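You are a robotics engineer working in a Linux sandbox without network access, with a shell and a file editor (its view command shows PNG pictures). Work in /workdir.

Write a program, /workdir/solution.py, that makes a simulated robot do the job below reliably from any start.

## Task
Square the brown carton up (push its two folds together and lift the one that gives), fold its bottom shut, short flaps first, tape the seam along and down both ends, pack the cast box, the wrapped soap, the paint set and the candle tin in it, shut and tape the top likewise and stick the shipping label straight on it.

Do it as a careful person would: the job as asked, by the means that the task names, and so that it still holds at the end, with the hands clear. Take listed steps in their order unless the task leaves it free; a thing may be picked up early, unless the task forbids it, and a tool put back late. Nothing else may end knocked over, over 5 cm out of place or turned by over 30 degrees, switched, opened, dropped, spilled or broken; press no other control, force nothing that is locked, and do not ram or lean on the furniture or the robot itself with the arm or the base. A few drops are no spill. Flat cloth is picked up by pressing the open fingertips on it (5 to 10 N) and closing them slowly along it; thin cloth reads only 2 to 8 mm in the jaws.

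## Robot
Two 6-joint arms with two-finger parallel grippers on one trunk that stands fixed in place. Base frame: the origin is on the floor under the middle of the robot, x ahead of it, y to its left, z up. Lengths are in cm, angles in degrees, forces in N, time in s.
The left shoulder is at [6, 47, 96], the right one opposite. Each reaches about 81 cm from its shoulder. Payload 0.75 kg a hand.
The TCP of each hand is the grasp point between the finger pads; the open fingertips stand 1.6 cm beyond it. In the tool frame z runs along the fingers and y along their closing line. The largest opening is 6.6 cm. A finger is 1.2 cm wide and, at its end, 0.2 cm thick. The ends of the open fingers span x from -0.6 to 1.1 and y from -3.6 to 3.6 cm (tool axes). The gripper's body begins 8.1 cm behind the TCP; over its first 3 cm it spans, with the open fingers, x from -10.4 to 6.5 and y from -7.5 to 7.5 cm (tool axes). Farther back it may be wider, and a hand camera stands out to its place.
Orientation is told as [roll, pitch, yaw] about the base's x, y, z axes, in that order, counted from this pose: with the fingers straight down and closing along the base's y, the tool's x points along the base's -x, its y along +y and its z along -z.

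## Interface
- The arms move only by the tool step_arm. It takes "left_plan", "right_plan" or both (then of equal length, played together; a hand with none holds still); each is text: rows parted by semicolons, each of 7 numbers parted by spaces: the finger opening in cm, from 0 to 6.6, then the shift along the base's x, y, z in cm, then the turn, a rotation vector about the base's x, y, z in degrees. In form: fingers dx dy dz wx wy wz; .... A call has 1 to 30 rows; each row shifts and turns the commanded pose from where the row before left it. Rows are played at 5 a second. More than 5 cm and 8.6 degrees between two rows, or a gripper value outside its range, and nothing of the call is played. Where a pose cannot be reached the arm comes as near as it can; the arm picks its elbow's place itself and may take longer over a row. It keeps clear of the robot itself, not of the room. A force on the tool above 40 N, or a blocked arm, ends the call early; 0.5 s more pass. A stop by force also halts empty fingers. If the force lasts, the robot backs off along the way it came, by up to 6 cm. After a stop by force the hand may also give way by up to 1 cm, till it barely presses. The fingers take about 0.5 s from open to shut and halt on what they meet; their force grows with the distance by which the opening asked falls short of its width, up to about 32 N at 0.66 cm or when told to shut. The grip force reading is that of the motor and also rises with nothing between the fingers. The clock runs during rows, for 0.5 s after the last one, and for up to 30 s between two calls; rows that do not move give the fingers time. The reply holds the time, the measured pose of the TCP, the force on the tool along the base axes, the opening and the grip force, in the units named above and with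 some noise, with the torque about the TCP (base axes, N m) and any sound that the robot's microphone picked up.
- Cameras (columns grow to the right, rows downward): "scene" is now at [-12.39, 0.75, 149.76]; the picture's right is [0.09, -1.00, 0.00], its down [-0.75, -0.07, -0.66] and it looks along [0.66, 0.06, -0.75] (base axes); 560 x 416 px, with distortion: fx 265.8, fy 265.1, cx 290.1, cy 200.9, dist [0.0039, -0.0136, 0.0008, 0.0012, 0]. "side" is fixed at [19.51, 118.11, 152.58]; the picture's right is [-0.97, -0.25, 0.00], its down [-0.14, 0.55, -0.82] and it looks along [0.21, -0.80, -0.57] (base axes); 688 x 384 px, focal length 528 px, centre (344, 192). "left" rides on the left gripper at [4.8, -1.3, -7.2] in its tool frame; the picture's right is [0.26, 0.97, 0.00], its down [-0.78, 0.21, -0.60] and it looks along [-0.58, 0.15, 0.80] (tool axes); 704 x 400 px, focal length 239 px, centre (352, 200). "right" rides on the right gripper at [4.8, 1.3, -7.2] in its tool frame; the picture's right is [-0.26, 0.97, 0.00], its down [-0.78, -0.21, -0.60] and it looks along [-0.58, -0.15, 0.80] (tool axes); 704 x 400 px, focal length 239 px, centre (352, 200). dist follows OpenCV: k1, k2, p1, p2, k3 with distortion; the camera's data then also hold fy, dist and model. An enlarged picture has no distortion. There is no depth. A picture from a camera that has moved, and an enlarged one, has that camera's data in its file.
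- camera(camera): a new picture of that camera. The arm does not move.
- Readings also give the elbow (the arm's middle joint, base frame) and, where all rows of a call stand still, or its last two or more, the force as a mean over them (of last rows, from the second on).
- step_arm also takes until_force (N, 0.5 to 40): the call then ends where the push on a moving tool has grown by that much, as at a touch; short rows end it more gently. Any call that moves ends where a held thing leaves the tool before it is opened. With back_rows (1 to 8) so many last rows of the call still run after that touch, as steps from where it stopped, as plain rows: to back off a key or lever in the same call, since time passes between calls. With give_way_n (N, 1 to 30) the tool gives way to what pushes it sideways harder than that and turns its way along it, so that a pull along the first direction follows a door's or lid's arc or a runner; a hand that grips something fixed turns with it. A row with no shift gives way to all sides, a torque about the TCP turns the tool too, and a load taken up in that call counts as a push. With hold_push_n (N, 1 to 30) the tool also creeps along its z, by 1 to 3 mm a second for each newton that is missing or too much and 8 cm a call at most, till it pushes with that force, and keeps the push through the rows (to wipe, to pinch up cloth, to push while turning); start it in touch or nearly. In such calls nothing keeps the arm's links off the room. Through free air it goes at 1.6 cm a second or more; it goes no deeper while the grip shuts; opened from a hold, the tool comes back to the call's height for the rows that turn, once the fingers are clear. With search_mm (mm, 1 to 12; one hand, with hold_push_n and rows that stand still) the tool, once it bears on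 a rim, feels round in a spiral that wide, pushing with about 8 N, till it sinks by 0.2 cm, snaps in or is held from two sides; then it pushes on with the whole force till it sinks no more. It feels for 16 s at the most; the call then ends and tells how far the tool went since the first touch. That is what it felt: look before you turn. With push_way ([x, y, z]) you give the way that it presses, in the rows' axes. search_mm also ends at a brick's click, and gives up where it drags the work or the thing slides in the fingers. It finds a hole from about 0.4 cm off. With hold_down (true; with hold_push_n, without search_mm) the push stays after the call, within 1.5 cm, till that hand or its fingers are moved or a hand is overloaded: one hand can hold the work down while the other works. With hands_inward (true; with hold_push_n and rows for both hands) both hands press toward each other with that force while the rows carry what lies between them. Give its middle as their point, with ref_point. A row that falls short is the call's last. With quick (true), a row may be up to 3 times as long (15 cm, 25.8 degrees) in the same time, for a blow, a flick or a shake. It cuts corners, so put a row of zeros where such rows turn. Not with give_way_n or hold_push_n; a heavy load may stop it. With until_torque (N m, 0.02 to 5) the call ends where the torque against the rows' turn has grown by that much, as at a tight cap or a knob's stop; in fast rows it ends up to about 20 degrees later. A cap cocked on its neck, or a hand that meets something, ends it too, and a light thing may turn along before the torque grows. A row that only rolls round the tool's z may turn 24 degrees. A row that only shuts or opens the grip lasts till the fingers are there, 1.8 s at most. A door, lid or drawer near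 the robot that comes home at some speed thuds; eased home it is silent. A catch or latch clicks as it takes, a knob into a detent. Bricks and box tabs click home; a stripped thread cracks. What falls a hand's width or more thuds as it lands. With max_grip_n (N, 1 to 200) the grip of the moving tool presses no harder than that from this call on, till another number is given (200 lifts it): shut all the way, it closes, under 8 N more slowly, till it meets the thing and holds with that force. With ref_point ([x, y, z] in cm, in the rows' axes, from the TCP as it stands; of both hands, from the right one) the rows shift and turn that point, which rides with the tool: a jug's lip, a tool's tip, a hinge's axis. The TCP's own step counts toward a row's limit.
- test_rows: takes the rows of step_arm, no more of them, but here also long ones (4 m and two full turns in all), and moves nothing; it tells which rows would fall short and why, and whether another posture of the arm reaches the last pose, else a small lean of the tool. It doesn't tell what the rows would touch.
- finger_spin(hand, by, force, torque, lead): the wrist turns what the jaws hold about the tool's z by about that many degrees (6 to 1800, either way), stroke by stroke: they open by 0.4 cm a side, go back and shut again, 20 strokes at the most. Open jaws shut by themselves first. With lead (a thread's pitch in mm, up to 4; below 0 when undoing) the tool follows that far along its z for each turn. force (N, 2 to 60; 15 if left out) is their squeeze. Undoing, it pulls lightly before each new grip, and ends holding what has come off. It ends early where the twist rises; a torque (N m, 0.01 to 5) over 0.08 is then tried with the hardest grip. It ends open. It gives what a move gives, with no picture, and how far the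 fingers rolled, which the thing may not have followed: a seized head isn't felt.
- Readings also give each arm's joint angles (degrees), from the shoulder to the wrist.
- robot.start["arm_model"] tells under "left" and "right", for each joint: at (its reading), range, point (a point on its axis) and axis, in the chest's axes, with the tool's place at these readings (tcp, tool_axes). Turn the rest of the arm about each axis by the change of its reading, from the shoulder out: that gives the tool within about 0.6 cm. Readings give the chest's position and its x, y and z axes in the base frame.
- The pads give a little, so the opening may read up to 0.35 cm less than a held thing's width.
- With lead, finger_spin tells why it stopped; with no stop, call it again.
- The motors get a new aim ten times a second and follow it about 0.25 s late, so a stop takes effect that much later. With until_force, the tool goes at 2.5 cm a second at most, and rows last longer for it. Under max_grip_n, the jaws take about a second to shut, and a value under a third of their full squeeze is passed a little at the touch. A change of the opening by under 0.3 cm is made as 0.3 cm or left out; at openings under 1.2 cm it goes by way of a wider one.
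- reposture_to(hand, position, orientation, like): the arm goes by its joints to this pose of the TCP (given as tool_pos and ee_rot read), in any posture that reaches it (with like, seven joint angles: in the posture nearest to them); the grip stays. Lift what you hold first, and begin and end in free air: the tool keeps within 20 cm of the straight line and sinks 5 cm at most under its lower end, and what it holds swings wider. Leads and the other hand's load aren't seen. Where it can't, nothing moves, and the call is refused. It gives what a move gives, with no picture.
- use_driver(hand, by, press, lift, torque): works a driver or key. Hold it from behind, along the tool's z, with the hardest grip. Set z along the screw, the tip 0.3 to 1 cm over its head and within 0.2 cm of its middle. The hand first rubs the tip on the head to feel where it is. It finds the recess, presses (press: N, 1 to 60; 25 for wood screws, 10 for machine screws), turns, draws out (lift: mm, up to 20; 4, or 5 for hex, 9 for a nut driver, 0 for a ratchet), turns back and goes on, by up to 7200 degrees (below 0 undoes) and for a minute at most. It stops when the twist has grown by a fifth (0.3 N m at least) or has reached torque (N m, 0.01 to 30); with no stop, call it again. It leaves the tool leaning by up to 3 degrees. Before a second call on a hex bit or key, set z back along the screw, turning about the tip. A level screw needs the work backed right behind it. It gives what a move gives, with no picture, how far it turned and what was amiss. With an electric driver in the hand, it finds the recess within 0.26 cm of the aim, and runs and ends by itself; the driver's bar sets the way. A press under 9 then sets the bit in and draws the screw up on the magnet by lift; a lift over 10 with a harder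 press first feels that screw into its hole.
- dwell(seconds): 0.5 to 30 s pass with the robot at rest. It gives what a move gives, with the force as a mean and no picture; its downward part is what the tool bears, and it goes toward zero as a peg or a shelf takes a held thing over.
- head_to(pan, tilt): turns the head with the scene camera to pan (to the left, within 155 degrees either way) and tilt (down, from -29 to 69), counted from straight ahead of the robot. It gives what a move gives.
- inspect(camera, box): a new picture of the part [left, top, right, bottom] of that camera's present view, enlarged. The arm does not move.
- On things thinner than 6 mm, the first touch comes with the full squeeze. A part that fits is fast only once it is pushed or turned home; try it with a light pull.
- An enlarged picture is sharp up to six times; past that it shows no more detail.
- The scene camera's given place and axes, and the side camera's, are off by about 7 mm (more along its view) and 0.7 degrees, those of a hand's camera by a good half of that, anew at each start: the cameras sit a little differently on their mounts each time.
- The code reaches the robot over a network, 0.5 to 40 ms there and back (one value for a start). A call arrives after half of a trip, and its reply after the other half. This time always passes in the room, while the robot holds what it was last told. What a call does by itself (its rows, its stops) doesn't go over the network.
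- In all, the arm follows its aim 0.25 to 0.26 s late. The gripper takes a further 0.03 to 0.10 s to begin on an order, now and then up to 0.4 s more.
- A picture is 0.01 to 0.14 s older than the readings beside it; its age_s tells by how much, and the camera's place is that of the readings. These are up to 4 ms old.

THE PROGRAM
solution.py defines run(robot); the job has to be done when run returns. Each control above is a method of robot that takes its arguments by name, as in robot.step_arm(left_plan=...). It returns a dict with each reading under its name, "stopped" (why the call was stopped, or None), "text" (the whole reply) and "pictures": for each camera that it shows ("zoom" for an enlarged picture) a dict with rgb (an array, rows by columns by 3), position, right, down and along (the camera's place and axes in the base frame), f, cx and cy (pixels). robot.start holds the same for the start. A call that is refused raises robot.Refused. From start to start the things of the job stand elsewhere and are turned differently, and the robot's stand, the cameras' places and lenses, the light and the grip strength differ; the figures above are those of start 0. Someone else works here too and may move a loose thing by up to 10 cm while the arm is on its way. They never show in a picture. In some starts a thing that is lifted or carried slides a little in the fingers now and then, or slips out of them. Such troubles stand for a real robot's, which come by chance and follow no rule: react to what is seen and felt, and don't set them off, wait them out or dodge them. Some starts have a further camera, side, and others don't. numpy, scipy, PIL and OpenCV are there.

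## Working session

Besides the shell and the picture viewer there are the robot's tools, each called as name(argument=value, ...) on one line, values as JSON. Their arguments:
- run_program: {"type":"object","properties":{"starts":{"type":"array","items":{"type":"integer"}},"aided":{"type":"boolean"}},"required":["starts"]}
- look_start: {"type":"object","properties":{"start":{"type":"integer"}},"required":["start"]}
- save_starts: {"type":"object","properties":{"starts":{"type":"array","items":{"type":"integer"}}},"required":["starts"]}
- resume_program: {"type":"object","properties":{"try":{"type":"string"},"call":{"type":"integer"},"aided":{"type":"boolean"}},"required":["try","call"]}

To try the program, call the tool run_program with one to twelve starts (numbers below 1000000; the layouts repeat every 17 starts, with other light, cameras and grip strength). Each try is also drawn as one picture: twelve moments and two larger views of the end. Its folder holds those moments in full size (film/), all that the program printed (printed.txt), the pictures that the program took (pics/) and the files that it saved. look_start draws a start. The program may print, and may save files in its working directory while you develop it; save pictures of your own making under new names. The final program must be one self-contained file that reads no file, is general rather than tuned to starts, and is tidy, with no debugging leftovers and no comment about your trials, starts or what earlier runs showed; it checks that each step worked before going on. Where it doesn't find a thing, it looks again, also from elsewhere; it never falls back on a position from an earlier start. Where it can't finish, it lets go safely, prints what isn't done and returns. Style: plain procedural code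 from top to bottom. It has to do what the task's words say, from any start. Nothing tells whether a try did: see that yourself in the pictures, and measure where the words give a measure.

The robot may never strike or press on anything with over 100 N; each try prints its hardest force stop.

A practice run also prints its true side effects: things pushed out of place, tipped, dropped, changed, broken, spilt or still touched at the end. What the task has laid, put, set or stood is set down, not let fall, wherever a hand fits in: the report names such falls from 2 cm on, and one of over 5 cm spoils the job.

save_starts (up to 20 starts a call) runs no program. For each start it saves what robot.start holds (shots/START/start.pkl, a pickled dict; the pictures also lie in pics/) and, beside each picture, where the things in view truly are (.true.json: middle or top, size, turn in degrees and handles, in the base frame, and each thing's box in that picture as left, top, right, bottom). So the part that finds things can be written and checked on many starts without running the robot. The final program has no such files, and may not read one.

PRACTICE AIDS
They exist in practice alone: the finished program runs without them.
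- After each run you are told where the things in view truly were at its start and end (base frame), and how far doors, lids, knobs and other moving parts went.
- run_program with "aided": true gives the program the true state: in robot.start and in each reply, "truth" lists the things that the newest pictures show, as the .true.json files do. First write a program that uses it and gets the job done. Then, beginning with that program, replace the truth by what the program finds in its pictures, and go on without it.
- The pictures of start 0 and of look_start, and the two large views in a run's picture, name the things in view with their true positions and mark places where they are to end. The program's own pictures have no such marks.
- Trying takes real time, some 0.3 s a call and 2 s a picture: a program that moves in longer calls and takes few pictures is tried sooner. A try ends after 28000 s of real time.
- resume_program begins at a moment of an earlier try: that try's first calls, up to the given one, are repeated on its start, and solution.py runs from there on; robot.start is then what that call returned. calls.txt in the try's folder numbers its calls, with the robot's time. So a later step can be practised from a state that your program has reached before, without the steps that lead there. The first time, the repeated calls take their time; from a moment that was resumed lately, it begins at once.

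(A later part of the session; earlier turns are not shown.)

```bash
cd /workdir && cat dev/src/10_base.py dev/src/99.py
```

```text
"""Squares, closes, tapes, packs and labels a carton with two arms and the head camera."""
from types import SimpleNamespace

import cv2
import numpy as np
from scipy.ndimage import binary_fill_holes
from scipy.optimize import least_squares
from scipy.spatial.transform import Rotation

HANDS = ("left", "right")
SIDE = {"left": 1, "right": -1}
UP = np.array([0.0, 0.0, 1.0])
TABLE = 74.0
OPEN = 6.6

S = SimpleNamespace()  # all that the program has been told or has found out


class Trouble(Exception):
    """A step that cannot be finished."""


# ---------------------------------------------------------------- geometry
def turn(vector):
    return Rotation.from_rotvec(np.radians(vector)).as_matrix()


def turn_of(R):
    return np.degrees(Rotation.from_matrix(R).as_rotvec())


def cos_sin(angle):
    return np.cos(np.radians(angle)), np.sin(np.radians(angle))


def rx(angle):
    c, s = cos_sin(angle)
    return np.array([[1, 0, 0], [0, c, -s], [0, s, c]])


def ry(angle):
    c, s = cos_sin(angle)
    return np.array([[c, 0, s], [0, 1, 0], [-s, 0, c]])


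def rz(angle):
    c, s = cos_sin(angle)
    return np.array([[c, -s, 0], [s, c, 0], [0, 0, 1]])


def wrap(angle, period=360):
    return (angle + period / 2) % period - period / 2


def spot(place, u, v, z):
    """The point at height z, u along and v across a place (x, y, heading)."""
    return np.array([place[0], place[1], 0]) + rz(place[2]) @ (u, v, z)


def lean(heading, dip, roll=0):
    """Hand axes: fingers toward a heading, dip degrees under level; at roll 0 the hand camera is below."""
    return rz(heading) @ ry(dip + 90) @ rz(roll)


def shifted(pose, by):
    return pose[0] + np.asarray(by, float), pose[1]


def raised(poses, cm):
    return {h: shifted(pose, cm * UP) for h, pose in poses.items()}


def backed(pose, cm):
    return shifted(pose, -cm * pose[1][:, 2])


# ---------------------------------------------------------------- the arms (a pose is fingertip, hand axes)
SHOULDER = {"left": np.array([6.0, 47, 96]), "right": np.array([6.0, -47, 96])}
UPPER_ARM, FOREARM = np.array([5.955, 0, 30.0]), 30.0
TCP_TO_TIP = np.array([0.25, 0, 1.6])
WRIST_TO_TIP = TCP_TO_TIP + (0, 0, 19.98)
LOWEST = np.array([-175, -104, 0, -175, 10, -175])
HIGHEST = np.array([175, 70, 166, 175, 126, 175])
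PLAY = np.array([0.2, 0.82, 0.5, 0, 0, 0])  # how far each joint trails its aim
PARKED = {h: (np.array([27, 56 * SIDE[h], 104.0]), lean(0, 90)) for h in HANDS}


def forward(h, q):
    s = -SIDE[h]
    R = rz(s * q[0]) @ ry(q[1])
    elbow = SHOULDER[h] + R @ UPPER_ARM
    R = R @ ry(q[2])
    wrist = elbow + R[:, 2] * FOREARM
    R = R @ rz(s * q[3]) @ ry(q[4]) @ rz(s * q[5])
    return wrist + R @ WRIST_TO_TIP, R


def inverse(h, pose):
    """Joint angles for a pose; one that is too far gives the stretched arm."""
    s, upper = -SIDE[h], np.linalg.norm(UPPER_ARM)
    w = pose[0] - pose[1] @ WRIST_TO_TIP - SHOULDER[h]
    bend = np.arccos(np.clip((w @ w - upper**2 - FOREARM**2) / (2 * upper * FOREARM), -1, 1))
    slant = np.arctan2(UPPER_ARM[0], UPPER_ARM[2])
    rise = np.arctan2(np.hypot(w[0], w[1]), w[2]) - np.arctan2(FOREARM * np.sin(bend), upper + FOREARM * np.cos(bend))
    q1, q2, q3 = np.degrees([np.arctan2(w[1], w[0]), rise - slant, bend + slant])
    M = (rz(q1) @ ry(q2 + q3)).T @ pose[1]
    q4, q5, q6 = np.degrees([np.arctan2(M[1, 2], M[0, 2]), np.arccos(np.clip(M[2, 2], -1, 1)),
                             np.arctan2(M[2, 1], -M[2, 0])])
    return np.array([s * q1, q2, q3, s * q4, q5, s * q6])


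def reach(h, pose):
    """Degrees that the joint nearest to its end has left in a pose; a cm that is left to stretch counts as four."""
    q = inverse(h, pose) - S.zero[h]
    stretch = np.linalg.norm(pose[0] - pose[1] @ WRIST_TO_TIP - SHOULDER[h])
    return min((q - LOWEST).min(), (HIGHEST - q).min(), 4 * (60.1 - stretch))


def read_joints(h):
    roll, pitch, yaw = S.reply[h + "_ee_rot"]
    R = rz(yaw) @ ry(pitch) @ rx(roll) @ ry(180)
    return inverse(h, (np.array(S.reply[h + "_tool_pos"]) + R @ TCP_TO_TIP, R))


def where(h):
    return forward(h, read_joints(h) + S.zero[h])


def opening(h):
    return S.reply[h + "_width"]


def behind(h):
    """From the commanded fingertip to the true one."""
    return where(h)[0] - S.goal[h][0]


def ask(control, **arguments):
    reply = getattr(S.robot, control)(**arguments)
    if "left_tool_pos" in reply:
        S.reply = {name: value for name, value in reply.items() if name != "pictures"}
    S.heard += "".join(line for line in reply["text"].splitlines() if line.startswith("heard"))
    return reply


def anchor(h):
    """Count the next rows from where the hand has come to rest."""
    S.goal[h] = where(h)
    S.aim[h] = forward(h, read_joints(h) + S.lag[h])


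def rows_for(h, path):
    rows, q = [], inverse(h, S.goal[h])
    for pose in path:
        before, q = q, inverse(h, pose)
        S.lag[h] = np.clip(S.lag[h] + np.clip(8 * (q - before), -PLAY, PLAY), -PLAY, PLAY)
        (p0, R0), (p1, R1) = S.aim[h], forward(h, q - S.zero[h] + S.lag[h])
        step = (p1 - R1 @ TCP_TO_TIP) - (p0 - R0 @ TCP_TO_TIP)
        rows.append(" ".join("%.3f" % v for v in (S.width[h], *step, *turn_of(R1 @ R0.T))))
        S.goal[h], S.aim[h] = pose, (p1, R1)
    return "; ".join(rows)


def play(paths, **options):
    """Play one pose a row for each hand; tells whether all rows ran."""
    count = max(len(path) for path in paths.values())
    paths = {h: path + [path[-1]] * (count - len(path)) for h, path in paths.items()}
    for part in np.array_split(np.arange(count), -(-count // 30)):
        plans = {h + "_plan": rows_for(h, [paths[h][i] for i in part]) for h in paths}
        reply = ask("step_arm", **plans, **options)
        if reply["stopped"] or "out of reach" in reply["text"]:
            for h in paths:
                S.lag[h] = np.zeros(6)
                anchor(h)
            return False
    return True


def press(left=None, right=None, cm=0.8, degrees=5, **options):
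    """Straight lines through poses, counted from the last command, so that a push is kept."""
    stops = {h: [v] if isinstance(v, tuple) else v for h, v in zip(HANDS, (left, right)) if v is not None}
    last, paths = {h: S.goal[h] for h in stops}, {h: [] for h in stops}
    for i in range(max(len(v) for v in stops.values())):
        ahead = {h: v[min(i, len(v) - 1)] for h, v in stops.items()}
        legs = {h: (ahead[h][0] - last[h][0], turn_of(ahead[h][1] @ last[h][1].T)) for h in stops}
        count = int(max(max(np.linalg.norm(d) / cm, np.linalg.norm(w) / degrees) for d, w in legs.values()) + 0.99)
        for h, (d, w) in legs.items():
            paths[h] += [(last[h][0] + d * t, turn(w * t) @ last[h][1]) for t in np.linspace(0, 1, max(count, 1) + 1)[1:]]
        last = ahead
    return play(paths, **options)


def move(left=None, right=None, cm=2.5, **options):
    """Straight lines through free air."""
    for h, stops in zip(HANDS, (left, right)):
        if stops is not None:
            anchor(h)
    return press(left, right, cm=cm, degrees=6, **options)


def arrive(**poses):
    """Move to poses and correct what is left."""
    for _ in range(3):
        move(**poses, cm=1.5)
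        if max(np.linalg.norm(where(h)[0] - pose[0]) for h, pose in poses.items()) < 0.45:
            return True
    return False


def lift(cm, *hands):
    return press(**{h: shifted(S.goal[h], cm * UP) for h in hands}, cm=2)


def back_off(ways):
    return move(**{h: shifted(where(h), way) for h, way in ways.items()})


def jaws(force=200, **widths):
    S.width.update(widths)
    return play({h: [S.goal[h]] * 2 for h in widths}, max_grip_n=force)


def per_hand(steps):
    """A list of {hand: pose} as {hand: list of poses}."""
    return {h: [step[h] for step in steps] for h in steps[0]}


# ---------------------------------------------------------------- keeping clear
def grid(xs, ys, zs):
    return np.array([(x, y, z) for x in xs for y in ys for z in zs], float)


HAND_BODY = np.vstack([grid((-2, 2), (-7.5, -4, 0, 4, 7.5), (-8.6, -11)), grid((4, 6.5), (-2, 2), (-9.7, -13)),
                       grid((-6.5, -9, -11.5), (-2.2, 2.2), (-11, -15)), grid((-3, 3), (-3, 3), (-16, -21, -25))])
ROOM = {"table": ((40, 0, 0), 200, 200, TABLE), "deck": ((-12.5, 0, 0), 30, 62, 83.0),
        "mast": ((-22, 0, 0), 5, 5, 150.0)}  # each a block: place, half length, half width, top


def hand_points(pose, width, load=()):
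    fingers = [(x * (0.4 + 0.33 * d), y * (width / 2 + 0.2 + 0.3 * d), -d)
               for d in (0, 2.5, 5, 7.5) for x in (-1, 1) for y in (-1, 1)]
    return pose[0] + np.vstack([fingers, HAND_BODY, *load]) @ pose[1].T


def clearance(points, blocks):
    gaps = [99.0]
    for place, half_length, half_width, top in blocks:
        local = np.abs((points - spot(place, 0, 0, 0)) @ rz(place[2]))
        gaps.append(np.max([local[:, 0] - half_length, local[:, 1] - half_width, points[:, 2] - top], axis=0).min())
    return min(gaps)


def apart(a, b):
    return np.linalg.norm(a[:, None] - b[None], axis=2).min()


def joint_path(h, poses):
    path = []
    for a, b in zip(poses, poses[1:]):
        qa, qb = inverse(h, a), inverse(h, b)
        fine = [forward(h, qa + (qb - qa) * t) for t in np.linspace(0, 1, 13)]
        size = max(max(np.linalg.norm(p[0] - o[0]) / 3.6, np.linalg.norm(turn_of(p[1] @ o[1].T)) / 7)
                   for o, p in zip(fine, fine[1:]))
        count = int(max(12 * size, np.abs(qb - qa).max() / 9)) + 1
        path += [forward(h, qa + (qb - qa) * t) for t in np.linspace(0, 1, count + 1)[1:]]
    return path


def route(h, goal, others):
    """The first of some ways to a pose that keeps clear of all things and of the other hand's points."""
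    def room(pose):
        points = hand_points(pose, max(S.width[h], opening(h)), S.load[h])
        return min(clearance(points, S.blocks.values()), apart(points, others) - 2.5)

    start, best = where(h), (-99, None)
    enough = min(2.5, room(start) - 0.3, room(goal) - 0.3)
    out = np.array([-0.4, SIDE[h], 0.6])
    detours = [(0 * UP, 0 * UP)] + [(a * d, b * d) for d in (5 * UP, 10 * UP, 8 * out, 16 * UP, 15 * out)
                                    for a, b in ((1, 0), (0, 1), (1, 1))]
    for middle in ([], [PARKED[h]]):
        for first, last in detours:
            poses = [start] + [shifted(start, first)] * bool(first.any()) + middle
            poses += [shifted(goal, last)] * bool(last.any()) + [goal]
            if all(reach(h, pose) > 8 for pose in poses[1:-1]):
                path = joint_path(h, poses)
                gap = min(room(pose) for pose in path)
                if gap >= enough:
                    return path
                best = max(best, (gap, path), key=lambda pair: pair[0])
    if best[0] < min(0, enough - 1):
        raise Trouble("the %s hand finds no free way" % h)
    return best[1]


def travel(**goals):
    """Bring the hands to poses by free ways, together where they cannot meet."""
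    def points(h, pose):
        return hand_points(pose, S.width[h], S.load[h])

    paths = {}
    for h, other in (HANDS, HANDS[::-1]):
        if h in goals:
            anchor(h)
            paths[h] = route(h, goals[h], points(other, goals.get(other) or where(other)))
    turns = [paths]
    if len(paths) == 2:
        count = max(len(path) for path in paths.values())
        both = {h: path + [path[-1]] * (count - len(path)) for h, path in paths.items()}
        if min(apart(points("left", a), points("right", b)) for a, b in zip(*both.values())) < 4:
            turns = [{"right": route("right", PARKED["right"], points("left", where("left")))},
                     {"left": paths["left"]}, {"right": joint_path("right", [PARKED["right"], goals["right"]])}]
    for part in turns:
        if not play(part):
            return False
    return True


def park(*hands):
    return travel(**{h: PARKED[h] for h in hands or HANDS if h not in S.busy})


def look_around():
    del S.blocks["unknown"], S.blocks["behind"]
    look_over_table()
    for side in (1, -1):
        survey_again(side)


def closing_room(place, least):
    return least_of(least, lambda: folding_room(place, least), lambda: taping_room(place, least))


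def place_for_closing():
    see_carton()
    bring_carton(closing_room, range(145, 176, 5))


def place_for_finishing():
    bring_carton(lambda place, least: least_of(least, lambda: labelling_room(place, least), lambda: closing_room(place, least)),
                 range(145, 176, 5))


STEPS = [("cal", calibrate), ("look", look_around), ("square", square_up), ("stand", stand_on_end), ("place", place_for_closing),
         ("bottom", shut_and_tape), ("flip", turn_over), ("pack", pack), ("place2", place_for_finishing),
         ("top", shut_and_tape), ("label", stick_label)]
```

```bash
cd /workdir && cat dev/src/20_camera.py dev/src/30_cal.py dev/src/40_see.py
```

```text
# ---------------------------------------------------------------- the head camera
def corrected(picture, error=None):
    """The picture with its camera's place and axes as they truly are."""
    error = S.camera_error if error is None else error
    axes = turn(error[3:]) @ np.column_stack([picture["right"], picture["down"], picture["along"]])
    return dict(picture, eye=picture["position"] + error[:3], axes=axes)


def project(picture, points):
    local = (np.atleast_2d(points) - picture["eye"]) @ picture["axes"]
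    return local[:, :2] / local[:, 2:] * picture["f"] + (picture["cx"], picture["cy"])


def on_level(picture, pixels, z):
    flat = (np.atleast_2d(pixels) - (picture["cx"], picture["cy"])) / picture["f"]
    rays = np.column_stack([flat, np.ones(len(flat))]) @ picture["axes"].T
    return picture["eye"] + rays * ((z - picture["eye"][2]) / rays[:, 2:])


def zoom(point, radius):
    """An enlarged picture that shows radius cm above and below a point."""
    view = corrected(S.view)
    rows, columns = S.view_size
    u, v = project(view, point)[0]
    high = min(view["f"] * radius / ((point - view["eye"]) @ view["axes"][:, 2]), rows / 2 - 1)
    wide = high * columns / rows
    u, v = np.clip(u, wide, columns - wide), np.clip(v, high, rows - high)
    box = [int(u - wide), int(v - high), int(u + wide), int(v + high)]
    return corrected(ask("inspect", camera="scene", box=box)["pictures"]["zoom"])


def aim_head(pan, tilt):
    ask("head_to", pan=pan, tilt=tilt)
    picture = ask("camera", camera="scene")["pictures"]["scene"]
    S.view_size = picture["rgb"].shape[:2]
    S.view = {name: value for name, value in picture.items() if name != "rgb"}


def begin(robot):
    S.robot, S.heard, S.places, S.taken, S.flaps, S.busy = robot, "", {}, set(), {}, set()
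    S.reply = {name: value for name, value in robot.start.items() if name != "pictures"}
    S.zero, S.lag = ({h: np.zeros(6) for h in HANDS} for _ in range(2))
    S.goal, S.aim, S.width, S.load = {}, {}, {h: OPEN for h in HANDS}, {h: [] for h in HANDS}
    S.camera_error, S.table_tone = np.zeros(6), np.array([-0.08, -0.18, 5.25])
    S.blocks = dict(ROOM, unknown=((40, 0, 0), 200, 200, TABLE + 8), behind=((83, 0, 0), 20, 100, 125.0))
    for h in HANDS:
        anchor(h)
    aim_head(0, 42)


# ---------------------------------------------------------------- matching arms and camera
SHOW_POSES = [((27, 9, 87), -140, 50, -150), ((34, 12, 112), -70, 0, -150), ((46, 8, 90), -80, 20, -120),
              ((26, 8, 86), -100, 40, 0), ((43, 9, 86), -130, 40, 0), ((48, 38, 112), 80, 90, -150),
              ((33, 17, 113), -70, 50, 60), ((35, 41, 112), -60, 10, -120)]
FINGER = np.vstack([grid((-0.4, 0.6), (3.3, 3.45), (0,)), grid((-1.55, 1.2), (3.62, 4.8), (-3,))])
ONES = np.ones(3, np.float32)


def slopes(picture, blur=1.0):
    """How the logarithm of each colour changes to the right and downward."""
    image = cv2.GaussianBlur(np.log(picture["rgb"].astype(np.float32) + 20), (0, 0), blur)
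    return np.gradient(image, axis=1), np.gradient(image, axis=0)


def finger_shift(picture, pose, sides, cm):
    """The shift in pixels, within so many cm, that lays the outlines of open fingers best on the picture's edges."""
    radius = int(cm * picture["f"] / np.linalg.norm(pose[0] - picture["eye"]))
    right, down = slopes(picture)
    margin, fit = 300, np.zeros((2 * radius + 1,) * 2)
    for side in sides:
        corners = project(picture, pose[0] + FINGER * (1, side, 1) @ pose[1].T)
        hull = cv2.convexHull(corners.astype(np.float32), returnPoints=False)[:, 0]
        for a, b in zip(hull, np.roll(hull, -1)):
            if min(a, b) < 4:
                along = corners[b] - corners[a]
                length = np.linalg.norm(along)
                slope = right * np.float32(along[1] / length) - down * np.float32(along[0] / length)
                edge = np.pad(np.tanh(5 * np.sqrt(slope**2 @ ONES) + 2.5 * slope @ ONES), margin)
                for t in np.arange(0.5, length, 1.5) / length:
                    weight = 1 if max(a, b) > 3 else 3
                    fit += weight * cv2.getRectSubPix(edge, fit.shape, tuple(corners[a] + along * t + margin))
    return np.array(cv2.minMaxLoc(fit)[3]) - radius


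def finger_end(pose, side):
    return pose[0] + pose[1] @ (FINGER[:4].mean(axis=0) * (1, side, 1))


def arm_pose(errors, h, q):
    return forward(h, q + (errors[6:12] if h == "left" else errors[12:]))


def sight_fingers(shots, errors, groups, cm):
    sightings = []
    for h, q, picture in shots:
        picture, pose = corrected(picture, errors[:6]), arm_pose(errors, h, q)
        for sides in groups:
            shift = finger_shift(picture, pose, sides, cm)
            sightings += [(h, q, picture, side, project(picture, finger_end(pose, side))[0] + shift) for side in sides]
    return sightings


def fingertip_misses(errors, sightings):
    """How far (cm) each seen fingertip lies from where these joint and camera errors put it."""
    misses = []
    for h, q, picture, side, pixel in sightings:
        picture, end = corrected(picture, errors[:6]), finger_end(arm_pose(errors, h, q), side)
        misses.append((project(picture, end)[0] - pixel) * np.linalg.norm(end - picture["eye"]) / picture["f"])
    return np.array(misses)


def solve_errors(sightings, errors):
    usual = np.array([1, 0.7, 1, 0.7, 0.7, 0.7] + [1.2, 0.3, 0.5, 3, 1.5, 2] * 2)
    for scale in (0.6, 0.15):
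        errors = least_squares(lambda e: np.r_[fingertip_misses(e, sightings).ravel(), 0.1 * e / usual],
                               errors, loss="cauchy", f_scale=scale, ftol=1e-4).x
    return errors, np.linalg.norm(fingertip_misses(errors, sightings), axis=1)


def calibrate():
    """Show the fingertips to the head camera to learn how far joint readings and camera mount are off."""
    shots, errors = [], np.zeros(18)
    for point, heading, dip, roll in SHOW_POSES:
        travel(**{h: (np.array(point) * (1.0, s, 1), lean(s * heading, dip, s * roll)) for h, s in SIDE.items()})
        shots += [(h, read_joints(h), zoom(where(h)[0], 8.5)) for h in HANDS]
    for groups, cm in (([(1, -1)], 5), ([(1,), (-1,)], 1.2)):
        errors, misses = solve_errors(sight_fingers(shots, errors, groups, cm), errors)
    log('cal', errors, 'miss', np.median(misses).round(2), np.sort(misses)[-4:])  #dev
    if np.median(misses) > 0.3:
        raise Trouble("the fingertips are not seen well enough")
    S.camera_error, S.zero = errors[:6], {"left": errors[6:12], "right": errors[12:]}
    park()


# ---------------------------------------------------------------- finding things
COLOURS = {  # logarithms of red to green, blue to green and brightness, each against those of the table top
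    "table": [(0, 0, 0), (-0.02, -0.05, -0.4), (-0.03, -0.08, -0.8)],
    "white": [(0.09, 0.15, 0.3), (0.05, 0.13, 0.05), (0.11, 0.04, -0.3)],
    "pink": [(0.13, 0.22, 0.05), (0.27, 0.2, 0.1), (0.43, 0.17, -0.4)],
    "yellow": [(0.12, -0.39, 0.2), (0.06, -0.25, 0.05), (0.23, -0.69, -0.6)],
    "green": [(-0.27, -0.24, -0.5), (-0.2, -0.15, -0.1)],
    "brown": [(0.34, -0.17, 0), (0.16, -0.15, 0), (0.33, -0.24, -0.6), (0.35, -0.25, -1.2)],
    "orange": [(0.43, -0.48, -0.6), (0.38, -0.45, -0.1), (0.65, -0.4, -0.5)],
    "red": [(0.85, 0, -0.9), (1.05, 0, -0.7), (0.7, 0.05, -0.5)],
    "dark": [(0.08, 0.08, -1.0), (0.07, 0.17, -0.7), (0.12, 0.1, -1.6), (0.22, -0.15, -2.0)]}
MISTAKEN = {"pink": "white", "yellow": "brown", "orange": "yellow", "brown": "orange"}  # what glare makes of a colour


def cuboid(length, width, bottom, top, u=0, v=0):
    return grid((u - length / 2, u + length / 2), (v - width / 2, v + width / 2), (bottom, top))


def drum(radius, bottom, top, u=0, v=0):
    return np.array([(u + radius * np.cos(a), v + radius * np.sin(a), z)
                     for a in np.arange(24) * np.pi / 12 for z in (bottom, top)])


GOODS = {"wrapped soap": (7.8, 5.2, 2.6), "paint set": (9.2, 3.4, 3.2), "cast box": (8.4, 5.4, 3.0),
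         "candle tin": (5.4, 5.4, 3.7)}
SHAPES = {  # a shape is a list of convex parts, each with its colour
    name: [(colour, cuboid(*GOODS[name][:2], z, TABLE + GOODS[name][2])) for z in (TABLE, TABLE + GOODS[name][2])]
    for name, colour in (("wrapped soap", "pink"), ("paint set", "yellow"), ("cast box", "white"))}
SHAPES["candle tin"] = [("white", drum(2.25, 77.7, 77.7)), ("green", drum(2.7, TABLE, 77.7))]
SHAPES["feeder"] = [("white", cuboid(11.4, 7.6, 81.5, 81.5, u=-2.6)), ("dark", cuboid(11.6, 11.8, TABLE, 81.4))]
SHAPES["tape gun"] = [("red", drum(3.7, 79.5, 79.5, 3.8, 0.75)), ("orange", drum(5.45, 74.4, 79.3, 3.8, 0.75)),
                      ("red", cuboid(13, 2.1, 75.3, 78.5, -8.8, -1.72))]
FOOTPRINTS = {name: [(0, 0, *size)] for name, size in GOODS.items()}  # u, v, length, width, height
FOOTPRINTS["feeder"] = [(0, 0, 12, 11.8, 7.5), (-6, 0, 4.6, 7.6, 7.5)]
FOOTPRINTS["tape gun"] = [(3.8, 0.75, 10.4, 10.4, 5.8), (-8.8, -1.72, 13, 2.4, 4.6), (11.5, -3.5, 7.6, 5.6, 5.6)]
CUBE = cuboid(6, 6, -3, 3)


def view(point, radius):
    """An enlarged picture with its colours named; what the robot itself hides has no name."""
    picture = zoom(np.array(point, float), radius)
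    image = np.log(cv2.GaussianBlur(picture["rgb"].astype(np.float32), (0, 0), 1) + 8)
    tones = np.dstack([image[..., 0] - image[..., 1], image[..., 2] - image[..., 1], image[..., 1]])
    greenish = tones[(tones[..., 1] < -0.08) & (tones[..., 2] > 4.4)]
    if len(greenish) > 1000:
        greenish = greenish[greenish[:, 0] < np.percentile(greenish[:, 0], 10) + 0.05]
        if np.median(greenish[:, 0]) < 0.03:
            S.table_tone = np.median(greenish, axis=0)
    names, samples = zip(*[(i, tone) for i, kind in enumerate(COLOURS.values()) for tone in kind])
    weights = np.float32([1, 1, 0.22])
    gaps = [((tones - np.float32(S.table_tone + tone)) * weights) ** 2 @ ONES for tone in samples]
    picture["colours"] = np.array(names, np.uint8)[np.argmin(gaps, axis=0)]
    picture["bare"] = cv2.morphologyEx(np.uint8(picture["colours"] == 0) & (tones[..., 2] > S.table_tone[2] - 0.6),
                                       cv2.MORPH_OPEN, np.ones((5, 5)))
    picture["slopes"] = slopes(picture)
    hide(picture, grid((-5, 17.9), (-65, 65), (83,)))
    for h in HANDS:
        points = hand_points(where(h), opening(h))
        forearm = np.vstack([backed(where(h), 21)[0] + CUBE, S.reply[h + "_elbow"] + CUBE])
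        for part in (points[:16][0::2], points[:16][1::2], points[16:], forearm):
            hide(picture, part)
    return picture


def outline(picture, points):
    return cv2.convexHull(np.float32(project(picture, points)))[:, 0]


def hide(picture, points):
    cv2.fillConvexPoly(picture["colours"], np.int32(outline(picture, points)), 255)


def placed(points, place):
    return points @ rz(place[2]).T + (place[0], place[1], 0)


def pixels_at(picture, points, places):
    """Where points of a shape appear for each of many places: two tables, of columns and of rows."""
    u, v, z = points.T
    terms = np.column_stack([*cos_sin(places[:, 2]), places[:, :2], np.ones(len(places))]).astype(np.float32)
    local = [terms @ np.float32([a[0] * u + a[1] * v, a[1] * u - a[0] * v, a[0] + 0 * u, a[1] + 0 * u,
                                 a[2] * z - a @ picture["eye"]]) for a in picture["axes"].T]
    return [local[i] / local[2] * np.float32(picture["f"]) + np.float32(picture[c]) for i, c in enumerate(("cx", "cy"))]


def inner_points(picture, shape, place):
    """For each part, points in it that no earlier part of another colour covers."""
    parts = []
    for i, (colour, corners) in enumerate(shape):
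        points = np.random.default_rng(0).dirichlet(np.full(len(corners), 1.2 / len(corners)), 80) @ corners
        points += 0.06 * (corners.mean(axis=0) - points)
        for other, cover in shape[:i]:
            if other != colour:
                points = points[depth_in(picture, placed(cover, place), placed(points, place)) < 0]
        parts.append((colour, points))
    return parts


def rim_points(picture, shape, place):
    """Points just inside and just outside a brown shape's outline."""
    points, ways = edge_points(picture, shape, place, inner=False)
    points, ways = placed(points[::3], place), ways[::3]
    pixels, scale = project(picture, points), picture["f"] / np.linalg.norm(points[0] - picture["eye"])
    rims = [np.vstack([on_level(picture, pixels + ways * scale * side * cm, points[:, 2:]) for cm in (0.5, 1.6)])
            for side in (-1, 1)]
    return [(colour, (rim - spot(place, 0, 0, 0)) @ rz(place[2])) for colour, rim in zip(("brown", None), rims)]


def depth_in(picture, corners, points):
    """How many pixels deep points appear inside the outline of a part."""
    hull = outline(picture, corners)
    return np.array([cv2.pointPolygonTest(hull, tuple(pixel), True) for pixel in project(picture, points)])


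def colour_fit(picture, parts, places):
    """For each place, the share of a shape's points with the right colour; hidden ones count a little."""
    shares = []
    for colour, points in parts:
        seen = cv2.remap(picture["colours"], *pixels_at(picture, points, places), cv2.INTER_NEAREST, borderValue=255)
        worth = np.full(256, 0.4, np.float32)
        worth[:len(COLOURS)] = [name != "brown" if colour is None else (name == colour) + 0.5 * (name == MISTAKEN.get(colour))
                                for name in COLOURS]
        shares.append(worth[seen].mean(axis=1))
    return np.mean(shares, axis=0)


def edge_points(picture, shape, place, inner=True):
    """Points along the outlines of a shape's parts, with the way across the outline in the picture."""
    points, ways = [], []
    for i, (_, corners) in enumerate(shape):
        pixels = project(picture, placed(corners, place))
        hull = cv2.convexHull(np.float32(pixels), returnPoints=False)[:, 0]
        for a, b in zip(hull, np.roll(hull, -1)):
            along = pixels[b] - pixels[a]
            count = int(np.linalg.norm(along) / 5) + 1
            line = np.linspace(corners[a], corners[b], 2 * count + 1)[1::2]
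            for _, other in [] if inner else shape[:i] + shape[i + 1:]:
                line = line[depth_in(picture, placed(other, place), placed(line, place)) < 1] if len(line) else line
            points += list(line)
            ways += [np.array([along[1], -along[0]]) / (np.linalg.norm(along) + 1e-6)] * len(line)
    return np.array(points), np.float32(ways)


def edge_fit(picture, points, ways, places):
    """For each place, how sharply the picture changes across these outline points."""
    pixels = pixels_at(picture, points, places)
    right, down = (cv2.remap(slope, *pixels, cv2.INTER_LINEAR) for slope in picture["slopes"])
    slope = right * ways[:, :1] + down * ways[:, 1:]
    tint = slope - (slope @ ONES)[..., None] / 3
    shown = cv2.remap(picture["colours"], *pixels, cv2.INTER_NEAREST, borderValue=255) != 255
    return np.where(shown, np.tanh(4 * np.sqrt(slope**2 @ ONES) + 12 * np.sqrt(tint**2 @ ONES)), 0.2).mean(axis=1)


def around(place, cm, step, degrees, turn_step):
    shifts, turns = np.arange(-cm, cm + 0.001, step), np.arange(-degrees, degrees + 0.001, turn_step)
    return np.stack(np.meshgrid(shifts, shifts, turns), axis=-1).reshape(-1, 3) + place


def best_of(places, fit):
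    return places[np.argmax(np.concatenate([fit(part) for part in np.array_split(places, len(places) // 4000 + 1)]))]


def locate(picture, shape, near, cm, degrees):
    """The place, within so many cm and degrees of one, at which a shape fits the picture, and how well (0 to 1)."""
    place, inner = np.array(near, float), shape[0][0] != "brown"
    size = np.ptp(np.vstack([corners for _, corners in shape])[:, :2], axis=0).max()
    samples, stride = (inner_points, 12) if inner else (rim_points, 5)
    for span in ((cm, max(1, cm / 14), degrees, min(stride, degrees / 2) + 1e-6), (1.5, 0.5, min(stride, degrees), stride / 4)):
        parts = samples(picture, shape, place)
        place = best_of(around(place, *span), lambda places: colour_fit(picture, parts, places))
    twist = min(70 / size, degrees / 2)
    for step, count in ((0.2, 5), (0.06, 3)):
        points, ways = edge_points(picture, shape, place, inner)
        place = best_of(around(place, step * count, step, step * count * twist, step * twist + 1e-6),
                        lambda places: edge_fit(picture, points, ways, places) + 0.5 * colour_fit(picture, parts, places))
    return place, colour_fit(picture, samples(picture, shape, place), place[None])[0]


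def look_over_table():
    """Find the near edge of the table and the foot of the leaflet's board."""
    picture = view((50, -8, TABLE), 36)
    xs = np.arange(20, 90, 0.5)
    ys = np.arange(-50, 30, 0.5)
    pixels = pixels_at(picture, grid((0,), ys, (TABLE,)), grid(xs, (0,), (0,)))
    bare = cv2.remap(picture["bare"], *pixels, cv2.INTER_NEAREST).mean(axis=1)
    board = np.isin(cv2.remap(picture["colours"], *pixels, cv2.INTER_NEAREST), (1, 2))
    edge = xs[np.argmax(bare > 0.08)]
    row = np.argmax((board.mean(axis=1) > 0.3) & (xs > edge + 30) | (xs == xs[-1]))
    foot, middle = xs[row] - 1, np.median(ys[board[row:row + 4].any(axis=0)]) if board[row].any() else 0
    for i, top in enumerate((80, 86, 92, 101)):
        S.blocks["leaflet", i] = ((foot + 20 + 3.8 * i, middle, 0), 20, 25, top)
    S.table_x = (edge if edge > 24 else 18, foot)
    log('table', S.table_x, middle, D.truth.get('leaflet', {}).get('centre'))  #dev


def note(name, place):
    S.places[name] = place
    for i, (u, v, length, width, height) in enumerate(FOOTPRINTS[name]):
        S.blocks[name, i] = ((*spot(place, u, v, 0)[:2], place[2]), length / 2, width / 2, TABLE + height)


def forget(name):
    S.places.pop(name, None)
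    S.blocks = {key: block for key, block in S.blocks.items() if key[0] != name}


LYING = {"feeder": (1, 0, 60), "tape gun": (-1, 30, 60), "paint set": (-1, 0, 90), "candle tin": (1, 0, 0),
         "wrapped soap": (1, 0, 90), "cast box": (1, 0, 90)}  # side of the table, usual heading and its range


def survey(side):
    """Find all that lies on one side of the table; tells what is missing."""
    middle, missing = np.mean(S.table_x), []
    picture = view((middle + 1, 30 * side - 6, TABLE + 2), 27)
    table = cv2.convexHull(cv2.findNonZero(picture["bare"]))
    for name, (on_side, heading, degrees) in LYING.items():
        if on_side == side and name not in S.taken:
            if name == "cast box":
                picture["colours"][cv2.fillConvexPoly(0 * picture["bare"], table, 1) == 0] = 255
                hide(picture, grid((S.table_x[1], 95), (-60, 60), (TABLE,)))
            place, fit = locate(picture, SHAPES[name], (middle, 30 * side - 6, heading), 30, degrees)
            log('  saw', name, place, round(float(fit), 2), true_error(name, place))  #dev
            if fit < 0.55:
                missing.append(name)
                continue
            note(name, place)
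            for _, corners in SHAPES[name]:
                hide(picture, placed(corners, place))
    return missing


def survey_again(side):
    """Survey a side, and where something is missing once more with the hands parked."""
    missing = survey(side)
    if missing:
        park()
        missing = survey(side)
    if set(missing) - set(S.places):
        raise Trouble("I do not find the " + ", ".join(missing))


def look_again(name):
    """Find a thing anew, first near its last place."""
    before = S.places[name]
    for cm, degrees in ((2, 8), (12, 40)):
        picture = view(spot(before, 0, 0, TABLE + 2), cm + (7 if name in GOODS else 15))
        place, fit = locate(picture, SHAPES[name], before, cm, min(degrees, LYING[name][2]))
        log('  again', name, place, true_error(name, place), '%.2f' % fit)  #dev
        if fit > 0.6:
            note(name, place)
            return
    park()
    survey_again(LYING[name][0])


def come_to(name, poses_at):
    """Bring a hand to a pose at a thing and look again from there, as it may have been moved meanwhile."""
    for _ in range(3):
        before = S.places[name]
        travel(**poses_at(before))
        look_again(name)
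        if not moved(S.places[name], before):
            return
```

```bash
cd /workdir && cat dev/src/50_plan.py dev/src/60_square.py dev/spy.py dev/extra.py
```

```text
# ---------------------------------------------------------------- choosing where to work
def slack(steps, least=-99, **widths):
    """The least room (cm) that hands in these steps, each {hand: pose}, leave to things and to the ends of reach."""
    blocks, room = [block for key, block in S.blocks.items() if key not in ("table", "carton")], 99
    for step in steps:
        for h, pose in step.items():
            room = min(room, reach(h, pose) / 4)
            if room > least:
                room = min(room, clearance(hand_points(pose, widths.get(h, OPEN), S.load[h]), blocks))
            if room <= least:
                return room
    return room


def floor_room(points, places):
    """The least room (cm) around points of the carton in these places."""
    blocks = [block for key, block in S.blocks.items() if key not in ("table", "carton", "deck")]
    points = np.vstack([placed(points, place) for place in places])
    high = points[points[:, 2] > TABLE + 2]
    return min(clearance(points, blocks), clearance(high, [ROOM["deck"]]) - 1 if len(high) else 99)


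def sheet(length, width, zs, v=0):
    return grid(np.linspace(-length / 2, length / 2, 9), v + np.linspace(-width / 2, width / 2, int(width / 2.6) + 2), zs)


def choose(options, room_of, enough=2.0):
    """Of (cost, option) pairs the cheapest one with enough room, or else a cheap one with much."""
    best, best_worth = None, -99
    for cost, option in sorted(options, key=lambda pair: pair[0]):
        if enough - cost <= best_worth:
            break
        worth = min(room_of(option, best_worth + cost), enough) - cost
        if worth > best_worth:
            best, best_worth, room = option, worth, worth + cost
    log('  chose', best, 'room %.1f' % room)  #dev
    return best, room


def least_of(least, *rooms):
    """The least value of some functions, but no more of them called than it takes to fall under a bound."""
    room = 99
    for measure in rooms:
        room = min(room, measure())
        if room <= least:
            break
    return room


def places_near(place, headings):
    """Places all over the middle of the table, with a cost for the way there."""
    spots = grid(np.arange(S.table_x[0] + 9, min(S.table_x[1] - 8, 52), 1.5), np.arange(-24, 14, 1.5), headings)
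    return [(0.03 * np.hypot(*(p - place)[:2]) + 0.004 * abs(p[2] - place[2]), p) for p in spots]


# ---------------------------------------------------------------- squaring the carton up
HALF_LENGTH, HALF_WIDTH, HALF_HEIGHT, FLAP = 11.1, 7.65, 4.8, 7.4
FLAT = sheet(24.4, 37.2, (TABLE + 0.5,), v=-7.5)
TUBE = sheet(24.4, 22.6, (TABLE + 0.5, TABLE + 8))
OVERHANG = np.array([(u, side * (11.3 + d), TABLE + d) for u in np.linspace(-12, 12, 7) for d in (2, 4, 7) for side in (1, -1)])


def across(place, v):
    return np.r_[spot(place, 0, v, 0)[:2], place[2]]


def tube_shape(angle):
    """The lying carton, its side walls risen by an angle."""
    c, s = cos_sin(angle)
    return [("brown", np.vstack([cuboid(24.4, 22.3, TABLE, TABLE), cuboid(24.4, 22.3, *[TABLE + 0.3 + 15.1 * s] * 2, v=-15 * c)]))]


def see_tube(near, cm, degrees):
    """Find the lying carton; tells the angle at which its side walls stand."""
    picture = view(spot(near, 0, -5, TABLE + 5), 19 + cm)
    fits = []
    for angle in (2, *range(10, 50, 4), *range(50, 99, 8)):
        place, fit = locate(picture, tube_shape(angle), near, cm, degrees)
        sharpness = edge_fit(picture, *edge_points(picture, tube_shape(angle), place, False), place[None])[0]
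        fits.append((fit + sharpness, fit, angle, place))
    _, fit, angle, place = max(fits, key=lambda found: found[0])
    log('  tube', angle, true_error('flat carton', place), '%.2f' % fit, flaps())  #dev
    if fit < 0.75:
        raise Trouble("I do not find the carton")
    c, s = cos_sin(angle)
    S.carton, S.blocks["carton"] = place, (across(place, -7.5 * c), 12.3, 11.3 + 7.5 * c, TABLE + 1 + 15.1 * s)
    return angle


def at_left_fold(place, dip=68, gap=0):
    return spot(place, 1.6, 11.4 + gap, TABLE + 0.6 * cos_sin(dip)[0]), lean(min(place[2] - 90, -92), dip)


def under_right_fold(place, angle, gap=0):
    c, s = cos_sin(angle)
    radius = np.interp(angle, (0, 20), (14.4, 13.9))
    return (spot(place, 0, -11.3 - radius * c - 1.6 * gap, TABLE + 0.25 + radius * s),
            lean(place[2] + 90, np.interp(angle, (30, 75), (60, 47))))


def astride_right_fold(place, angle, gap=0):
    """One finger behind the upper edge of the side wall; the other comes down on the upper wall."""
    c, s = cos_sin(angle)
    radius, dip = np.interp(angle, (55, 80), (15.4, 14.5)), np.interp(angle, (35, 60), (55, 74))
    R = lean(place[2] + 90, dip, 90)
    v = -11.3 - radius * c + 1.85 / np.tan(np.radians(max(dip, angle))) - 2.6 * gap
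    return spot(place, 0, v, TABLE - 1.45 + radius * s) + R[:, 1] * OPEN / 2, R


def side_flaps(place, dip, tipped, out=0):
    """The hands on the tube's two near side flaps, with the tube tipped toward standing."""
    c, s = cos_sin(tipped)
    z = TABLE + 22.6 * s + 11.3 * c + min(2.2, tipped / 7)
    return {h: backed((spot(place, 3.65 * s - 10.4 * c, HALF_LENGTH * SIDE[h], z), lean(place[2], dip)), out) for h in HANDS}


def to_side_flaps(place):
    return [raised(side_flaps(place, 32, 0, out), up) for out, up in ((4.5, 2.5), (3.5, 0.3), (0, 0))]


def dragging(place, h):
    return {h: (spot(place, 0, -7.5 + 3 * SIDE[h], TABLE + 0.6), lean(place[2] + 45 * SIDE[h], 90))}


def plan_squaring(may_drag):
    """Where to drag the flat carton, and where to steer it while its walls rise."""
    def room_of(option, least):
        flat, tube = option
        return least_of(least, lambda: flat[0] - S.table_x[0] - 7, lambda: floor_room(TUBE, [tube]) + 0.5,
                        lambda: floor_room(FLAT, np.linspace(S.carton, flat, 5)[1:]) + 1 if flat is not S.carton else 9,
                        lambda: floor_room(OVERHANG, [tube]) + 1,
                        lambda: slack([{"left": at_left_fold(flat, gap=1), "right": under_right_fold(flat, 0, 1)},
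                                       {"left": at_left_fold(tube, 41), "right": astride_right_fold(tube, 136)},
                                       {"left": at_left_fold(tube, 54), "right": astride_right_fold(tube, 28, 1)}], least, left=0),
                        lambda: slack(to_side_flaps(across(tube, 6)), least),
                        lambda: max(slack([dragging(p, h) for p in (S.carton, flat)]) for h in HANDS) + 1)

    flats = [(0, S.carton)] + [(cost + 0.6, place) for cost, place in places_near(S.carton, (S.carton[2],))
                               if may_drag and np.hypot(*(place - S.carton)[:2]) > 2]
    steers = [(0.015 * abs(slide) + 0.008 * abs(by), slide, by) for slide in (0, 3, 6, 9, 12) for by in {0, round(5 - S.carton[2])}]
    return choose([(cost + more, (flat, across(flat, -slide) + (0, 0, by))) for cost, flat in flats
                   for more, slide, by in steers], room_of, 1.2)[0]


def drag_flat_carton(place):
    h = max(HANDS, key=lambda h: slack([dragging(p, h) for p in (S.carton, place)]))
    start, end = dragging(S.carton, h)[h], dragging(place, h)[h]
    way = (end[0] - start[0]) / np.linalg.norm(end[0] - start[0])
    S.width[h] = OPEN
    if travel(**{h: shifted(start, 5 * UP)}) and move(**{h: shifted(start, 1.5 * UP)}) and press(**{h: start}, cm=0.5):
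        st('on', h)  #dev
        press(**{h: shifted(end, 0.5 * way)}, cm=1, hold_push_n=10)
    st('dragged', h)  #dev
    lift(4, h)


def raise_walls(place, tube, risen, right_hand):
    """Push the folds together and take the right one up till the side walls stand; the left hand must end low."""
    dip = 41 if slack([{"left": at_left_fold(place, 41, 1)}], left=0) > 0.5 else 68
    start = {"left": at_left_fold(place, dip, 1), "right": right_hand(place, risen, 1)}
    S.width.update(left=0, right=OPEN)
    if not (travel(**raised(start, 6)) and move(**raised(start, 1)) and press(**start, cm=0.35)):
        return False
    st('down')  #dev
    table = {h: np.clip(1.3 * behind(h)[2] + 0.1, 0, 0.8) * UP for h in HANDS}
    steps = [(place, dip, angle) for angle in np.linspace(risen, max(risen, 56), 9)]
    steps += [(p, dip, max(risen, 56)) for p in np.linspace(place, tube, 4)] + [(tube, 41, a) for a in (62, 70, 78, 86, 94)]
    left = [shifted(at_left_fold(p, d), table["left"]) for p, d, _ in steps]
    right = [shifted(right_hand(p, a), table["right"] * (a < 10)) for p, _, a in steps]
    return (press(*[shifted(start[h], table[h]) for h in HANDS]) and press(left[0], right[0], cm=0.5)
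            and (st('in') or 1)  #dev
            and press(left, right, cm=1.1, degrees=4) and np.linalg.norm(behind("right")) < 2.4)


def fold_walls_over(tube):
    """Fold the side walls as far as they go, as they spring back by half a right angle; tells where the tube is left."""
    def room_of(place, least):
        return least_of(least, lambda: floor_room(OVERHANG, [place]) + 1, lambda: floor_room(TUBE, [place]) + 0.5,
                        lambda: slack([{"right": astride_right_fold(place, 136)}] + to_side_flaps(place), least) - 0.5)

    press(left=[shifted(backed(S.goal["left"], cm), up * UP) for cm, up in ((3, 0.5), (9, 3), (18, 16))], cm=2.2)
    st('left', 'right')  #dev
    if press(right=[astride_right_fold(tube, angle) for angle in range(96, 137, 5)], cm=1):
        st('136', 'right')  #dev
        tube = choose([(0.03 * abs(tube[1] + v + 4), across(tube, v)) for v in range(0, 13, 2)], room_of, 1.2)[0]
        press(right=shifted(astride_right_fold(tube, 136), 0.3 * UP), cm=0.8)
        ask("dwell", seconds=9)
        press(right=[shifted(astride_right_fold(tube, angle), up * UP) for angle, up in
                     ((130, 0.8), (120, 1), (110, 1), (100, 1.2), (92, 1.4), (88, 3))], cm=1.3)
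    return tube


def square_up():
    near, cm, degrees, drags = (np.mean(S.table_x) - 4, -3, 10), 18, 40, 0
    for _ in range(7):
        angle = see_tube(near, cm, degrees)
        if angle > 70:
            return
        near, tube = plan_squaring(angle < 8 and drags < 2)
        if near is not S.carton:
            drag_flat_carton(near)
            drags += 1
        else:
            right_hand = astride_right_fold if angle > 16 else under_right_fold
            risen = raise_walls(near, tube, angle * (angle > 16), right_hand)
            st('risen', *HANDS)  #dev
            if risen and angle > 16:
                tube = fold_walls_over(tube)
            elif where("right")[0][2] > TABLE + 10:
                press(right=[shifted(right_hand(tube, a, (90 - a) / 60), 0.5 * UP) for a in range(84, 23, -10)], cm=1.5)
            near, S.blocks["carton"] = tube, (across(tube, -4), 12.3, 17, TABLE + 15.6)
        back_off({h: rz(near[2]) @ (0, 2 * SIDE[h], 4) for h in HANDS if where(h)[0][2] < 92})
        park()
        cm, degrees = 13, 30
    raise Trouble("the carton does not square up")


def standing_up(place, dip, count):
    return [side_flaps(S.carton + (place - S.carton) * t, min(dip, 32 + 90 * t), 90 * t) for t in np.linspace(0, 1, count + 1)[1:]]


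def plan_standing():
    def room_of(option, least):
        place, dip = option
        return least_of(least, lambda: place[0] - S.table_x[0] - 8.5, lambda: slack(standing_up(place, dip, 5)[::-1], least),
                        lambda: floor_room(sheet(15.6, 22.6, (TABLE + 0.5, TABLE + 8)), [place]))

    return choose([(cost + 0.02 * (110 - dip), (place, dip)) for cost, place in places_near(S.carton, (0, 10, 20, 30))
                   for dip in (110, 95, 80)], room_of, 1.5)[0]


def stand_on_end():
    """Take the tube by two flaps and stand it up, the bottom end on top."""
    for _ in range(3):
        place, dip = plan_standing()
        S.width.update(left=4.5, right=4.5)
        way = to_side_flaps(S.carton)
        if travel(**way[0]) and move(**per_hand(way[1:]), cm=1.5):
            jaws(force=14, left=0, right=0)
            st('gripped')  #dev
            if min(opening(h) for h in HANDS) > 0.12:
                break
        jaws(left=4.5, right=4.5)
        move(**way[0])
        park()
        see_tube(S.carton, 13, 30)
    else:
        raise Trouble("I cannot take hold of the carton")
    press(**per_hand(standing_up(place, dip, 20)), cm=1.6, degrees=4.8)
    press(**raised(side_flaps(place, dip, 90), -2.2), cm=0.6)
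    st('stood')  #dev
    jaws(left=3.5, right=3.5)
    move(**{h: (S.goal[h][0] + 6 * UP, lean(place[2], dip - 15)) for h in HANDS})
    note_carton(place + (0, 0, 90), hinge=BOTTOM_UP, short=0, left=0, right=0)
    park()


"""dev harness: logs, keeps pictures and truth, checkpoints between steps"""
import os,pickle,sys,time,traceback,shutil,numpy as np,cv2
np.set_printoptions(precision=2,suppress=True,linewidth=170)
D=type('D',(),{})(); D.n=0; D.truth={}; D.tag=''; D.hist=[]; D.fine=0
def log(*a):
    with open('log.txt','a') as f: print('%3d'%D.n,*a,file=f)
QUIET=('left_','right_','clock','chest','head','left joints','right joints','stops so far','stopped in')
class Spy:
    def __init__(s,robot,M): s.r=robot; s.M=M; s.start=robot.start; s.Refused=robot.Refused; s.note(robot.start)
    def note(s,r):
        if 'clock' in r: D.clock=r['clock']
        for t in r.get('truth',[]): D.truth[t['name']]=dict(t,t=D.clock,n=D.n)
    def __getattr__(s,name):
        def f(**kw):
            r=getattr(s.r,name)(**kw); S=s.M['S']
            if name!='test_rows': D.n+=1
            s.note(r); who='<'.join(x.name for x in traceback.extract_stack()[::-1] if x.name not in('f','ask','play','press','move','zoom','<lambda>','<listcomp>','<dictcomp>'))
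            who='<'.join(who.split('<')[:2])
            D.hist.append(dict(n=D.n,name=name,who=who,kw=kw,r={k:v for k,v in r.items() if k not in('pictures','truth')},goal=dict(getattr(S,'goal',{})),fl=flaps()))
            if name=='step_arm':
                extra=[l[:150] for l in r['text'].split('\n') if not l.startswith(QUIET)]
                if r['stopped'] or extra: log('  !',who,(r['stopped'] or '').replace('stopped in ','').replace('the force on the tool','F')[:60],extra or '')
            for k,c in r.get('pictures',{}).items():
                if name=='step_arm': continue
                os.makedirs('my',exist_ok=True); b='my/%03d_%s_%s'%(D.n,k[0],who.replace('<','-'))
                cv2.imwrite(b+'.png',c['rgb'][:,:,::-1])
                pickle.dump(dict({a:v for a,v in c.items() if a!='rgb'},truth=dict(D.truth),S={a:v for a,v in vars(S).items() if a!='robot'},n=D.n),open(b+'.pkl','wb'))
            return r
        return f
def f1(v,d=1): return '('+','.join('%.*f'%(d,x) for x in v)+')'
def flaps():
    s=[''.join(w[0] if w!='back' else 'k' for w in n.split()[2:])+'=%.0f'%t['now'] for n,t in D.truth.items() if n.startswith('brown carton ') and 'now' in t and t['n']==D.n and abs(t['now'])>3 and 'back wall' not in n]
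    b=D.truth.get('brown carton')
    return ' '.join(sorted(s,key=lambda x:(x[1],x[0])))+(' | %s %.0f %.0f'%(f1(b['centre']),b['yaw'],b['tilt']) if b and b['n']==D.n else '')
def st(tag,*hs,pos=False):
    M=D.M; S=M['S']
    log(tag,*['%s%s e%s F%s%s'%(h[0],f1(M['where'](h)[0]) if pos else '',f1(M['behind'](h)),f1(S.reply[h+'_force'],0),' w%.1f'%S.reply[h+'_width'] if S.reply[h+'_width']<6.3 else '') for h in hs or M['HANDS']],flaps())
def drive(robot,M,resume=None,until=None):
    S=M['S']; D.M=M; steps=M['STEPS']; names=[s[0] if isinstance(s[0],str) else s[0].__name__ for s in steps]; k=0; D.clock=0; os.makedirs('ck',exist_ok=True); t0=time.time()
    if resume:
        for f in os.listdir(f'/workdir/runs/{resume[0]}/ck'): 
            if int(f[:2])<=resume[1]: shutil.copy(f'/workdir/runs/{resume[0]}/ck/{f}','ck')
        k=resume[1]; ck=pickle.load(open('ck/%02d.pkl'%k,'rb')); vars(S).update(ck['S']); D.n=ck['n']; D.truth=ck['truth']; S.robot=Spy(robot,M)
    else: M['begin'](Spy(robot,M))
    try:
        for i in range(k,len(steps) if until is None else until+1):
            pickle.dump(dict(S={a:v for a,v in vars(S).items() if a!='robot'},n=D.n,truth=D.truth),open('ck/%02d.pkl'%i,'wb'))
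            log('== %d %s  t=%.0f wall=%.0f'%(i,names[i],D.clock,time.time()-t0)); steps[i][1]()
        pickle.dump(dict(S={a:v for a,v in vars(S).items() if a!='robot'},n=D.n,truth=D.truth),open('ck/%02d.pkl'%(i+1),'wb')); log('== END t=%.0f wall=%.0f'%(D.clock,time.time()-t0),flaps())
    except Exception as e:
        log('FAILED',repr(e),flaps(),'' if type(e).__name__=='Trouble' else ''.join(traceback.format_exc().splitlines(True)[-8:]))
    finally: pickle.dump(D.hist,open('hist.pkl','wb'))
def load(b):
    b=b[:-4] if b[-4]=='.' else b; c=pickle.load(open(b+'.pkl','rb')); c['rgb']=cv2.imread(b+'.png')[:,:,::-1].copy(); return c

TN={'feeder':'label feeder','tape gun':'red tape gun','flat carton':'brown carton'}
def true_error(name,p):
    t=D.truth.get(TN.get(name,name))
    if not t or t['n']!=D.n: return ''
    return 'err %s'%np.r_[p[:2]-t['centre'][:2],wrap(p[2]-t['yaw']-90*(name in('feeder','flat carton')),180)*(name!='candle tin')]
def true_carton(p=None):
    T=D.truth; b=T.get('brown carton'); t=T.get('brown carton inside')
    if not b or not t or b['n']!=D.n: return None
    f=np.array(b['centre'],float); n=rz(b['yaw']+90)[:2,0]; n=n*np.sign(n@(np.array(t['top'][:2])-f[:2]))
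    c=np.r_[f[:2]+7.65*n,180+wrap(b['yaw'],180)]
    return c if p is None else np.r_[p[:2]-c[:2],wrap(p[2]-c[2],180)]
def true_gun(guess):
    t=D.truth['red tape gun']; c=np.array(t['centre'],float); hd=np.array(t['handles'][0],float)-c
    def f(w):
        R=turn(w)@guess; A=np.abs(R[2])@[15.35,6.25,2.9]
        return np.r_[(R@GH-hd)/0.06,(np.degrees(np.arccos(np.clip(R[2,2],-1,1)))-t['tilt'])/0.4,(A-(t['foot_top_z'][1]-t['foot_top_z'][0])/2)/0.15,w/30]
    return c,turn(least_squares(f,np.zeros(3)).x)@guess
def gun_report(tag,h='right'):
    if D.truth.get('red tape gun',{}).get('n')!=D.n: return log(tag,S.heard[-40:])
    p,R=where(h); G=R@GUN_IN_HAND; c,Rg=true_gun(G); C=true_carton(); C=S.carton if C is None else C; o=spot(C,0,0,S.flaps['hinge']+.55); Rc=rz(C[2])
    kin=p-R@TCP_TO_TIP+G@(ROLLER-GRIP); true=c+Rg@ROLLER; f=lambda v,d=1:'('+','.join('%.*f'%(d,x) for x in v)+')'
    log(tag.replace(' ',''),'true',f((true-o)@Rc),'-kin',f((true-kin)@Rc),'dR',f(turn_of(G.T@Rg),0),'T%.2f'%(np.array(S.reply[h+'_torque'])@Rc)[1],'C',f(C-S.carton),''.join(w[0] for w in S.heard.replace('heard','').replace(':',' ').split())[-12:])
GH=np.array([-9.36,-1.66,0]); ROL=np.array([14.15,-5.05,0.1])
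```

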